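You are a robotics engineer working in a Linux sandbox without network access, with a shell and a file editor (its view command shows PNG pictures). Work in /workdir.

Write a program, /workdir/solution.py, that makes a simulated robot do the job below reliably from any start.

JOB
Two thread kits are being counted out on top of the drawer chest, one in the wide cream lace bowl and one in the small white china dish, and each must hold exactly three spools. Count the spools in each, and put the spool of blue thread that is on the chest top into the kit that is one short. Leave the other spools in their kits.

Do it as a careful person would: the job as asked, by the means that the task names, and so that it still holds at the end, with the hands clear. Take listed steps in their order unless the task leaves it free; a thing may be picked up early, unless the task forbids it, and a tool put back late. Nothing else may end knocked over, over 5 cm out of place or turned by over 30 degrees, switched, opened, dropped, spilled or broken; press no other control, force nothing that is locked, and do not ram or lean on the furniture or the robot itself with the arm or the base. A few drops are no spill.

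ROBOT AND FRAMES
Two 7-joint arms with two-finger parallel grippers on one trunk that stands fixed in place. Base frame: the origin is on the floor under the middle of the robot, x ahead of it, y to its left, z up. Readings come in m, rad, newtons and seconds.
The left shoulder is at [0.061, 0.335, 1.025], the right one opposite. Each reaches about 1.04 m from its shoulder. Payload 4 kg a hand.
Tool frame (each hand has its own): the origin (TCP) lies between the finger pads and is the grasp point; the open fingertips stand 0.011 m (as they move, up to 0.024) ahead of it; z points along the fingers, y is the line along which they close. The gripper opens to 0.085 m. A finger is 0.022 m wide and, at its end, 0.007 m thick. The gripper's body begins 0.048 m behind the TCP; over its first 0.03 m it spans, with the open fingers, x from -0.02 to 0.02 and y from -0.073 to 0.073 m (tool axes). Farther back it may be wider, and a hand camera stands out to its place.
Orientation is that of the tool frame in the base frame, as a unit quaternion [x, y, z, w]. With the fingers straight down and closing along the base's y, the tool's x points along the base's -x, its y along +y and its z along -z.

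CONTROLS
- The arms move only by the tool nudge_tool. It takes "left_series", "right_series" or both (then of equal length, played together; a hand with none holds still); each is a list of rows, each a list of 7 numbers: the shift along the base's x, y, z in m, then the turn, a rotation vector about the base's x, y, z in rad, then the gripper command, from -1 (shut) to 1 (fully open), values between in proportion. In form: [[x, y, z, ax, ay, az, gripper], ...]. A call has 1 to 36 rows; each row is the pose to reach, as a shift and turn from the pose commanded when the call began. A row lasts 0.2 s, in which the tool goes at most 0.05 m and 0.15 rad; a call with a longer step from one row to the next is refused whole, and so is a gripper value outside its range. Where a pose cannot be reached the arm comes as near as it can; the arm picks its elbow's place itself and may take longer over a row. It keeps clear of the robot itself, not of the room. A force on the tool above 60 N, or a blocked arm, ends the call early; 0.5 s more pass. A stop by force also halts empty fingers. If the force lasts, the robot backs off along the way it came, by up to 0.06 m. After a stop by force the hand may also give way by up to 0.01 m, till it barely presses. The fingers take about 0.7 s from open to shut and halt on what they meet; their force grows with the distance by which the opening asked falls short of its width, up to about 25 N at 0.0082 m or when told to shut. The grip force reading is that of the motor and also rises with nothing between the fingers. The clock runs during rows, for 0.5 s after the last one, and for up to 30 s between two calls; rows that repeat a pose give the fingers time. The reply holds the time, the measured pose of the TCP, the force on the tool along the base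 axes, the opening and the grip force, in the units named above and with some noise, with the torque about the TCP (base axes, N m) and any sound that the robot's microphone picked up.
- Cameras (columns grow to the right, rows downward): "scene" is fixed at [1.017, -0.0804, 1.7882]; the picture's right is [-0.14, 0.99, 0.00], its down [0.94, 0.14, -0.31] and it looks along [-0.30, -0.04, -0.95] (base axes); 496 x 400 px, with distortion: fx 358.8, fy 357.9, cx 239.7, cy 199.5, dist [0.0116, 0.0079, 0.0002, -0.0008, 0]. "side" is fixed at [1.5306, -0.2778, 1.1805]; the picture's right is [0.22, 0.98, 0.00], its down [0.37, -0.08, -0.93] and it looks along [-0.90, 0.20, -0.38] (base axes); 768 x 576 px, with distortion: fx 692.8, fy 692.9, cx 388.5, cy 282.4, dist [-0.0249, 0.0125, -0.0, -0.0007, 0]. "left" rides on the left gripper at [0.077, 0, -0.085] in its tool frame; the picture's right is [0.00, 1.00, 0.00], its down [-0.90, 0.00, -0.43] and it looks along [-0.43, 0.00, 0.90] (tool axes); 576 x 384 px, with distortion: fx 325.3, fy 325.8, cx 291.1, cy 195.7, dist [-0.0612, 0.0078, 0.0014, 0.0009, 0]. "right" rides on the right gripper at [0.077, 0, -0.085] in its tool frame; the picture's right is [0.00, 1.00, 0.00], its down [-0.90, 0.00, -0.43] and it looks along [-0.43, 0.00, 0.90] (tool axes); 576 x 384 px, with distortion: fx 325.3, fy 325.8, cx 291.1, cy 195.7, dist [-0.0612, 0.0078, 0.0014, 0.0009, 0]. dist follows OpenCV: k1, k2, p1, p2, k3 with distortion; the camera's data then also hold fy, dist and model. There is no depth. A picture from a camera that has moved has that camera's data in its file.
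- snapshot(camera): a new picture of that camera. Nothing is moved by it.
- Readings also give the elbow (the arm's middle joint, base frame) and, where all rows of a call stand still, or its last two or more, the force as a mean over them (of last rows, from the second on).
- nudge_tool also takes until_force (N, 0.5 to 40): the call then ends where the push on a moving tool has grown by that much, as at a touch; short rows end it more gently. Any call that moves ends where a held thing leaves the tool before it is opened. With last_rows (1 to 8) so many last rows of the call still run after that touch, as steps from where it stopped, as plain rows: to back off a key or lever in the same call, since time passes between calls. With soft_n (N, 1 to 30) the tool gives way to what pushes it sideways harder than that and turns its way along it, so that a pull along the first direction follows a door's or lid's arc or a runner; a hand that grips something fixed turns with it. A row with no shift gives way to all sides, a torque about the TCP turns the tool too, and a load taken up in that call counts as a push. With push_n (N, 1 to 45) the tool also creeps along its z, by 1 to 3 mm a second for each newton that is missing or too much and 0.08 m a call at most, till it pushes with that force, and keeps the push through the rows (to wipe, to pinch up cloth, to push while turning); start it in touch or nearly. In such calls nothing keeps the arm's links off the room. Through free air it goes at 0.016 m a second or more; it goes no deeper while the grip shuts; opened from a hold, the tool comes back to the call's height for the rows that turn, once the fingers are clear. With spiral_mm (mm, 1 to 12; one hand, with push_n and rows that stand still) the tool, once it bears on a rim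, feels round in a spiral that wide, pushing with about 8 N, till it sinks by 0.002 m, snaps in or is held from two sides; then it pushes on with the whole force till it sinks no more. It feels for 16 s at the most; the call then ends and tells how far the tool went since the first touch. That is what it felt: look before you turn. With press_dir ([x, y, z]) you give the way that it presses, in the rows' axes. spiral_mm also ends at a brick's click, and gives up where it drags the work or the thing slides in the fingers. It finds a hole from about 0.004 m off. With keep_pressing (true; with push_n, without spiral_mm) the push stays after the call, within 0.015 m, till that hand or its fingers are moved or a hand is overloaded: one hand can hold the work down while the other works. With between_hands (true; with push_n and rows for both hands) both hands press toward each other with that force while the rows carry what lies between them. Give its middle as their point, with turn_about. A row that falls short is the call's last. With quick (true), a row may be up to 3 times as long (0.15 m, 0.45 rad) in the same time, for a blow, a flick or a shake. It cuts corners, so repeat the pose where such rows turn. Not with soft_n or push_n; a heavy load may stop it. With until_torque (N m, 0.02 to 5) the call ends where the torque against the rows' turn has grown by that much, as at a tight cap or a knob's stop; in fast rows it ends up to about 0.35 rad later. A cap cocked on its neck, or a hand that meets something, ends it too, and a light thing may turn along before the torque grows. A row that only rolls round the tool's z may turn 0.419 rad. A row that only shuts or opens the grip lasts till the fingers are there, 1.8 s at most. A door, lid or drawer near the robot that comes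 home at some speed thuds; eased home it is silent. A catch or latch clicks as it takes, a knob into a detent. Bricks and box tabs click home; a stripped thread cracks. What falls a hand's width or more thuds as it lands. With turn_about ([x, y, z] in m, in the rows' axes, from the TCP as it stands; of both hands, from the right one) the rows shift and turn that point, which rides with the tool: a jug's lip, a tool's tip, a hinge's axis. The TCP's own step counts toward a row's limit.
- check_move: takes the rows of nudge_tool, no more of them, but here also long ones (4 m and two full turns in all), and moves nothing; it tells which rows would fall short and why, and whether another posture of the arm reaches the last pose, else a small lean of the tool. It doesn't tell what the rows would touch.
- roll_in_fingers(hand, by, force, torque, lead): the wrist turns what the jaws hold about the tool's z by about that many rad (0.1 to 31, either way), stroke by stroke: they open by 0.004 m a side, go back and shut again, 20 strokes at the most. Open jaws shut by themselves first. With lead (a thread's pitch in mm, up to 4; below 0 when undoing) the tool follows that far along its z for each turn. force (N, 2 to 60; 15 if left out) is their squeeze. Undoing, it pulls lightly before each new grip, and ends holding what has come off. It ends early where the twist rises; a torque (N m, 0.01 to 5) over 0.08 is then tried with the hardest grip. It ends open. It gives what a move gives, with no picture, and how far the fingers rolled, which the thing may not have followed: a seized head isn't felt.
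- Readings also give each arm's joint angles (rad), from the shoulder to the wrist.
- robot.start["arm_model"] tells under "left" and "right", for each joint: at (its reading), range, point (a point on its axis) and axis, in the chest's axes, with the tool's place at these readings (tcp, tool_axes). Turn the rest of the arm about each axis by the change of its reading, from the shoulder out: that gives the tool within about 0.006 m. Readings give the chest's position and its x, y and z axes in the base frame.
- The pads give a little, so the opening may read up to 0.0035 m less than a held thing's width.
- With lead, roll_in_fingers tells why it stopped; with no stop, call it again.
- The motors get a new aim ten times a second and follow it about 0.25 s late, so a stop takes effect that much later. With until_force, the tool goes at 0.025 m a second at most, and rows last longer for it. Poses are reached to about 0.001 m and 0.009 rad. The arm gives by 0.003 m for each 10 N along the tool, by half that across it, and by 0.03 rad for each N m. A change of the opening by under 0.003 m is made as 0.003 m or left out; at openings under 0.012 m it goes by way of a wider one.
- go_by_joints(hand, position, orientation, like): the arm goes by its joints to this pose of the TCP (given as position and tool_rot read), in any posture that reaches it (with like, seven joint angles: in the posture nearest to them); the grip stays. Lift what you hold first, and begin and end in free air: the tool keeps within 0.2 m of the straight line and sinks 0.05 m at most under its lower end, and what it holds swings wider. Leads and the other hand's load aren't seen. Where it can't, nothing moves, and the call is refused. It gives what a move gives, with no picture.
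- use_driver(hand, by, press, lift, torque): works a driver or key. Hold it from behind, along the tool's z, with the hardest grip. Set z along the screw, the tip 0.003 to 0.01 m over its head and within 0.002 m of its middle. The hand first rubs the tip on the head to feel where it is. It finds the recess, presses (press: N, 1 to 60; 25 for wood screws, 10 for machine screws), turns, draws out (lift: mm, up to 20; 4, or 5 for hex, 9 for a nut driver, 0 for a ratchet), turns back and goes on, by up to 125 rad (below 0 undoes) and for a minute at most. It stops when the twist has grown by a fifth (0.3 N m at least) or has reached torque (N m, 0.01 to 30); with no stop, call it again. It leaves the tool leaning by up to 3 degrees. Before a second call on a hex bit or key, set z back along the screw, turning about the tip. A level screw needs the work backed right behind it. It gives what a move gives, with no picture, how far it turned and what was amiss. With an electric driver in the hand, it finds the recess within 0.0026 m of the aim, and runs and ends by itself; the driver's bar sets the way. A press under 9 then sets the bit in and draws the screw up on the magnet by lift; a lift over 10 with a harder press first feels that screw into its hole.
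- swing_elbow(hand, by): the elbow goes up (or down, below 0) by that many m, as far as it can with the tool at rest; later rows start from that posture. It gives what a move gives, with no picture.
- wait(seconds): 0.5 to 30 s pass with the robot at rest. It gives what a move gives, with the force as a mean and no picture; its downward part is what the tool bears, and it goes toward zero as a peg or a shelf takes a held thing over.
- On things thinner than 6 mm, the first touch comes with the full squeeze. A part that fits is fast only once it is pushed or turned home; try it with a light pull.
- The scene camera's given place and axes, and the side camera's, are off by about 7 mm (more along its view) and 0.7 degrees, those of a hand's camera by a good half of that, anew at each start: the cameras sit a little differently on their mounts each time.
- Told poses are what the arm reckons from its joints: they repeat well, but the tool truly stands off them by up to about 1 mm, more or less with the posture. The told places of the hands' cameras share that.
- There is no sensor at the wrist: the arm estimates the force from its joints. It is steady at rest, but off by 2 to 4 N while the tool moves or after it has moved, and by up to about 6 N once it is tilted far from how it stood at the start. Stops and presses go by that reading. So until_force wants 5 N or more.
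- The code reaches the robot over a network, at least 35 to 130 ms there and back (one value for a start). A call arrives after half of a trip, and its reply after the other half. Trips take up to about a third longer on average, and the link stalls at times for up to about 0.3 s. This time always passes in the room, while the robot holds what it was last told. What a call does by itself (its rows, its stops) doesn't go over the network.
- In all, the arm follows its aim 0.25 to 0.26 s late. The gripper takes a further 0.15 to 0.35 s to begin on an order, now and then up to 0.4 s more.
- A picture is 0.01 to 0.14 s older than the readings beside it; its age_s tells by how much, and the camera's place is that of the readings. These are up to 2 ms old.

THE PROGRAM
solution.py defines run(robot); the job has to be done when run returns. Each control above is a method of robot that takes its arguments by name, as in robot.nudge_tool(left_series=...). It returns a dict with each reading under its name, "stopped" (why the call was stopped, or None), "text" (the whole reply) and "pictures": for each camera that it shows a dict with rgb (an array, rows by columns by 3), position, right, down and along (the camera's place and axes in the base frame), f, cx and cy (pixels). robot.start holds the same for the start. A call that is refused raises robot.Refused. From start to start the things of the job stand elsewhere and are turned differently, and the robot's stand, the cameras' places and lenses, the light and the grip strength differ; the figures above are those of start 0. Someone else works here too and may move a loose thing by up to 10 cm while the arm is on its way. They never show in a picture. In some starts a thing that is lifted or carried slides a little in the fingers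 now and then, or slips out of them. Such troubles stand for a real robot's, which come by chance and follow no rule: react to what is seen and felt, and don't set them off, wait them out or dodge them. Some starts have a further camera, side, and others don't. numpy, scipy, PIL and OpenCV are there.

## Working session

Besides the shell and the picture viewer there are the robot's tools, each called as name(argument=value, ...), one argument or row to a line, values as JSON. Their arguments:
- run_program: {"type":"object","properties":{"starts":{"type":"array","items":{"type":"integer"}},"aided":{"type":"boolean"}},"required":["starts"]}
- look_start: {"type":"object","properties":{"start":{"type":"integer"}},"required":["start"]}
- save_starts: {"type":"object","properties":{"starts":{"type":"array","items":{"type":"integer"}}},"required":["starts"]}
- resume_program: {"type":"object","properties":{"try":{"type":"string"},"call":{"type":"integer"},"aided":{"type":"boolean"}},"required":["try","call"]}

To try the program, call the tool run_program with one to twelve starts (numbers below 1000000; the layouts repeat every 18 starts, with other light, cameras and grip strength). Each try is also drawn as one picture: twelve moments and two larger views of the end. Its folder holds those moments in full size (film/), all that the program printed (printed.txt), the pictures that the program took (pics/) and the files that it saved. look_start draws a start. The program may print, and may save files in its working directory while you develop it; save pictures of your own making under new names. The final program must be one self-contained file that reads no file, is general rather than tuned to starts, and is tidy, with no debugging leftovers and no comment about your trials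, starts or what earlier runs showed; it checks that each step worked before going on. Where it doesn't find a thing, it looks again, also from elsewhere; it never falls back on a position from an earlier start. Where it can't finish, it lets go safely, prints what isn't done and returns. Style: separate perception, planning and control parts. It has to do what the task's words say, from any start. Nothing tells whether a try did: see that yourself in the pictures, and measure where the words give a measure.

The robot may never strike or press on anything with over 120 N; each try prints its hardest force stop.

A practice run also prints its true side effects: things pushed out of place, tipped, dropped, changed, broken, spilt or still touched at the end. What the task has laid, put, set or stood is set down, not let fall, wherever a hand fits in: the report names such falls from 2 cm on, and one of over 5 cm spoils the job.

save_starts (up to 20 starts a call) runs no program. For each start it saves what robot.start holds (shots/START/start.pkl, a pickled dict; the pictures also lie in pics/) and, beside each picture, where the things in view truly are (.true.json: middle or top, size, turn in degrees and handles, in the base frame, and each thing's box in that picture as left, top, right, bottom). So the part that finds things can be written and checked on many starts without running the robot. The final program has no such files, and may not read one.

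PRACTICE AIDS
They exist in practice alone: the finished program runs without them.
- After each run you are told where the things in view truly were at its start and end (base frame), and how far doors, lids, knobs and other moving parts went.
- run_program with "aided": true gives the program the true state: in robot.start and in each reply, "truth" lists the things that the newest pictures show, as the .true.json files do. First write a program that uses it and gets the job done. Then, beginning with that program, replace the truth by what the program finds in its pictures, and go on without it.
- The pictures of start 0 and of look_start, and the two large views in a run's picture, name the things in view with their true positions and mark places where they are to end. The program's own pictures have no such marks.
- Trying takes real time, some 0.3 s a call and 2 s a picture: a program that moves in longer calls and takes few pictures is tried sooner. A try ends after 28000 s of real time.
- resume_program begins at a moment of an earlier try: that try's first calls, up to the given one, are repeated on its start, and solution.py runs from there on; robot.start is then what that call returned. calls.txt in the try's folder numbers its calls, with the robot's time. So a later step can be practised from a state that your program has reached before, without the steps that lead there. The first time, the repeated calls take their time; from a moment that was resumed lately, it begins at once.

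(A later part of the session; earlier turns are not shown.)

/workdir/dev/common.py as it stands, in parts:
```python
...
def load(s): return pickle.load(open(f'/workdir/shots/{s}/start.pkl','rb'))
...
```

View /workdir/runs/019_start211/film.png

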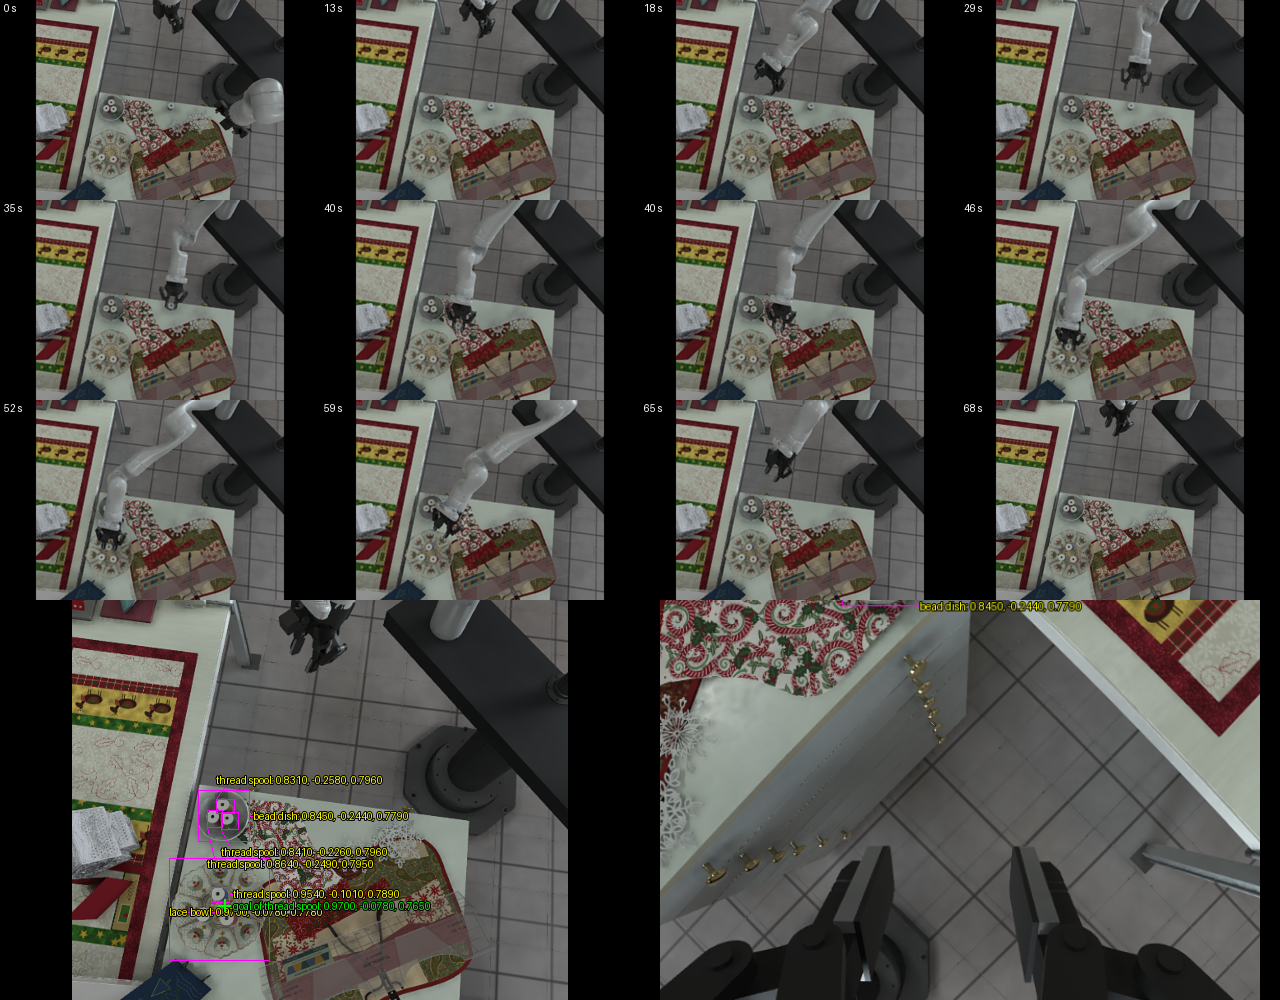

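```bash
cd /workdir && md5sum solution.py && for d in runs/018_start* runs/019_start*; do echo "$d: $(tr '\n' '|' < $d/printed.txt)"; done; ls runs/019_start211 runs/019_start211/pics runs/019_start211/film; grep -nE "open\(|pickle|truth|imwrite|np\.load|json" solution.py
```

```text
b48aaf666adeb9202f8c75eda1abe521  solution.py
runs/018_start200: Counted 2 in the lace bowl, 3 in the china dish.|Done: the blue spool stands in the lace bowl, and each kit holds 3 spools.|
runs/018_start201: Counted 2 in the lace bowl, 3 in the china dish.|Done: the blue spool stands in the lace bowl, and each kit holds 3 spools.|
runs/018_start202: Counted 2 in the lace bowl, 3 in the china dish.|Done: the blue spool stands in the lace bowl, and each kit holds 3 spools.|
runs/018_start203: Counted 2 in the lace bowl, 3 in the china dish.|Done: the blue spool stands in the lace bowl, and each kit holds 3 spools.|
runs/018_start204: Counted 2 in the lace bowl, 3 in the china dish.|Done: the blue spool stands in the lace bowl, and each kit holds 3 spools.|
runs/018_start205: Counted 2 in the lace bowl, 3 in the china dish.|Done: the blue spool stands in the lace bowl, and each kit holds 3 spools.|
runs/018_start206: Counted 2 in the lace bowl, 3 in the china dish.|Done: the blue spool stands in the lace bowl, and each kit holds 3 spools.|
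runs/018_start207: Counted 2 in the lace bowl, 3 in the china dish.|Done: the blue spool stands in the lace bowl, and each kit holds 3 spools.|
runs/018_start208: Counted 2 in the lace bowl, 3 in the china dish.|Done: the blue spool stands in the lace bowl, and each kit holds 3 spools.|
runs/019_start209: Counted 2 in the lace bowl, 3 in the china dish.|Done: the blue spool stands in the lace bowl, and each kit holds 3 spools.|
runs/019_start210: Counted 2 in the lace bowl, 3 in the china dish.|Done: the blue spool stands in the lace bowl, and each kit holds 3 spools.|
runs/019_start211: Counted 2 in the lace bowl, 3 in the china dish.|Done: the blue spool stands in the lace bowl, and each kit holds 3 spools.|
runs/019_start212: Counted 2 in the lace bowl, 3 in the china dish.|Done: the blue spool stands in the lace bowl, and each kit holds 3 spools.|
runs/019_start213: Counted 2 in the lace bowl, 3 in the china dish.|Done: the blue spool stands in the lace bowl, and each kit holds 3 spools.|
runs/019_start214: Counted 2 in the lace bowl, 3 in the china dish.|Done: the blue spool stands in the lace bowl, and each kit holds 3 spools.|
runs/019_start215: Counted 2 in the lace bowl, 3 in the china dish.|Done: the blue spool stands in the lace bowl, and each kit holds 3 spools.|
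runs/019_start216: Counted 2 in the lace bowl, 3 in the china dish.|Done: the blue spool stands in the lace bowl, and each kit holds 3 spools.|
runs/019_start217: Counted 2 in the lace bowl, 3 in the china dish.|Done: the blue spool stands in the lace bowl, and each kit holds 3 spools.|
runs/019_start211:
calls.txt
film
film.png
pics
printed.txt
solution.py

runs/019_start211/film:
00_0s.png
01_13s.png
02_18s.png
03_29s.png
04_35s.png
05_40s.png
06_40s.png
07_46s.png
08_52s.png
09_59s.png
10_65s.png
11_68s.png

runs/019_start211/pics:
000_left.json
000_left.png
000_right.json
000_right.png
000_scene.json
000_scene.png
000_side.json
000_side.png
005_right.json
005_right.png
008_right.json
008_right.png
010_right.json
010_right.png
013_right.json
013_right.png
015_right.json
015_right.png
020_right.json
020_right.png
023_right.json
023_right.png
025_right.json
025_right.png
028_right.json
028_right.png
035_right.json
035_right.png
038_right.json
038_right.png
040_right.json
040_right.png
```

```bash
cd /workdir && cat > dev/end_montage.py <<'EOF'
import glob, json, numpy as np, cv2
from PIL import Image, ImageDraw
bowls = {209:(.899,-.078),210:(.899,-.078),211:(.97,-.078),212:(.934,-.113),213:(.899,-.078),214:(.864,-.113),215:(.899,-.078),216:(.934,-.042),217:(.899,-.078)}
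for s in range(200,209): bowls[s]=(.91,-.09)
tiles=[]
for d in sorted(glob.glob('runs/018_start*')+glob.glob('runs/019_start*')):
    s=int(d.split('start')[1])
    im=Image.open(sorted(glob.glob(d+'/film/*.png'))[-1]).convert('RGB')
    c=json.load(open(d+'/pics/000_scene.json'))
    bx,by=bowls[s]
    p=np.array([bx-.05,by-.06,.8])-np.array(c['position'])
    z=p@np.array(c['along']); f=c.get('f',c.get('fx'))
    u=c['cx']+f*(p@np.array(c['right']))/z; v=c['cy']+f*(p@np.array(c['down']))/z
    k=im.width/Image.open(d+'/pics/000_scene.png').width
    t=im.crop((int((u-70)*k),int((v-95)*k),int((u+70)*k),int((v+95)*k))).resize((280,380),Image.LANCZOS)
    ImageDraw.Draw(t).text((4,4),str(s),fill=(255,255,0)); tiles.append(t)
M=Image.new('RGB',(280*6,380*3))
for i,t in enumerate(tiles): M.paste(t,(280*(i%6),380*(i//6)))
M.save('dev/end_montage.png')
EOF
python3 dev/end_montage.py && echo ok
```

```text
ok
```

View /workdir/dev/end_montage.png

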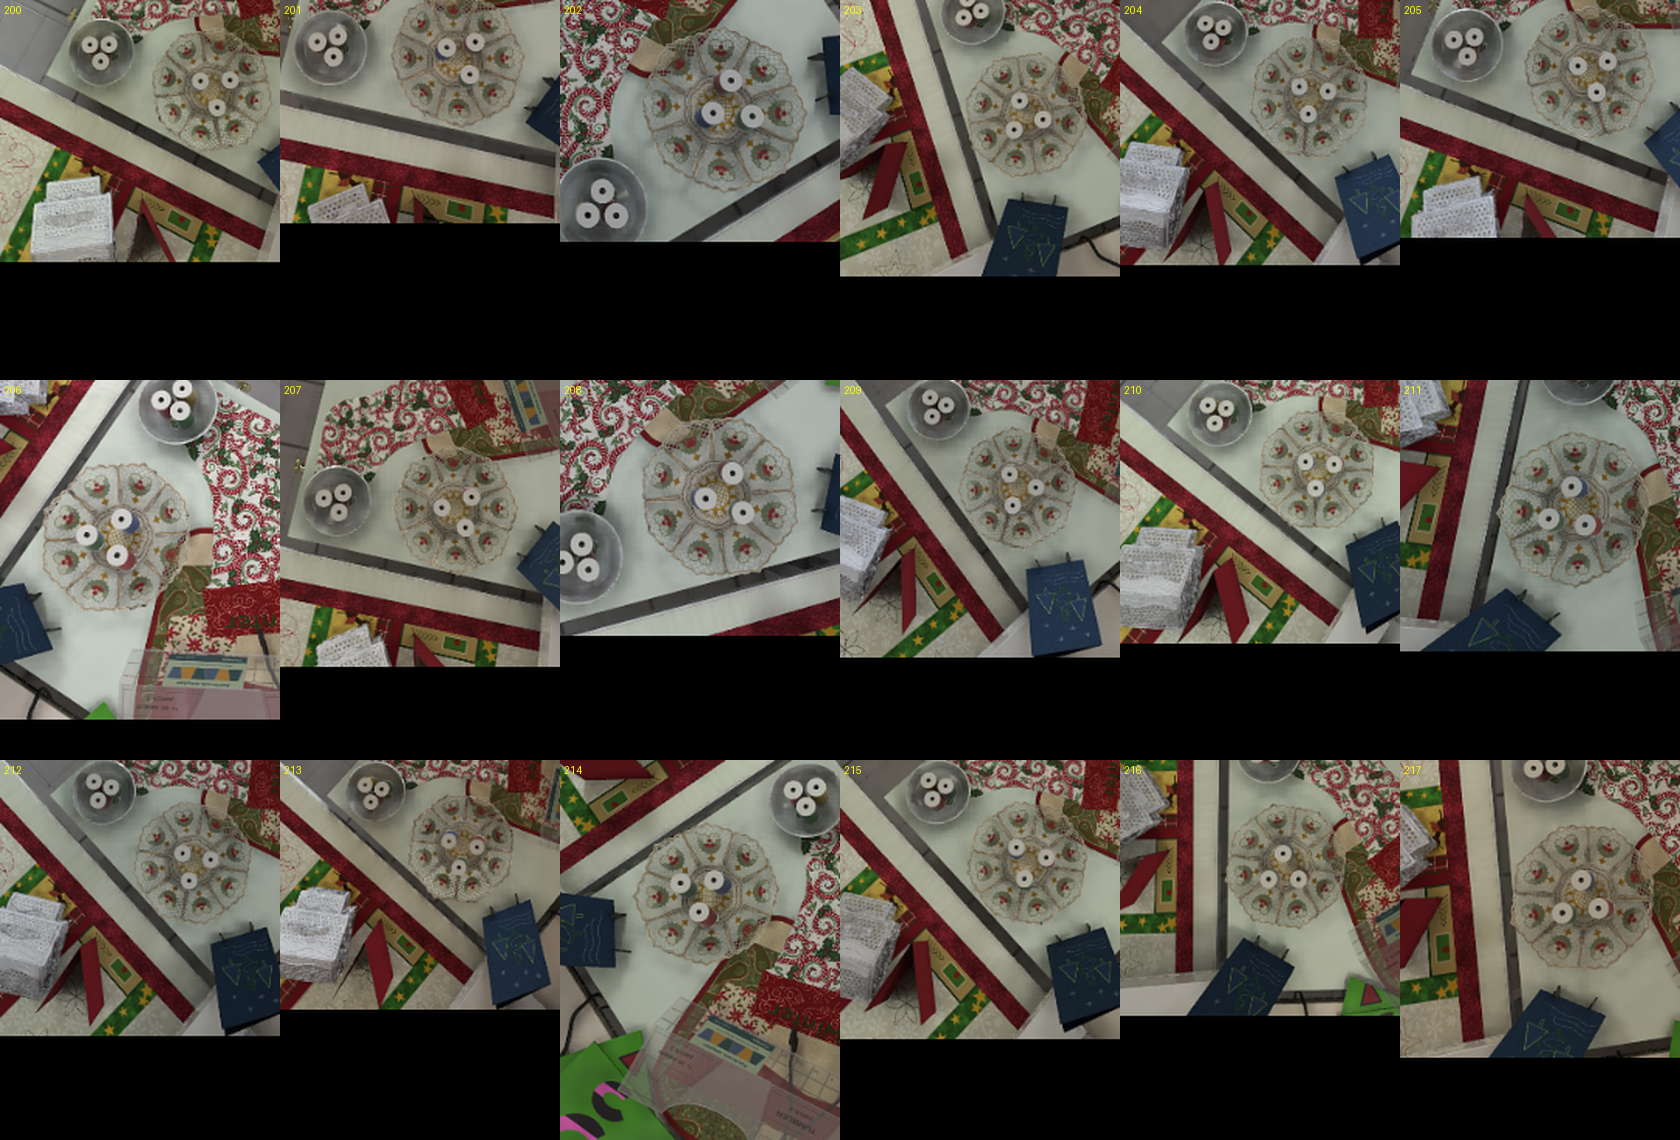

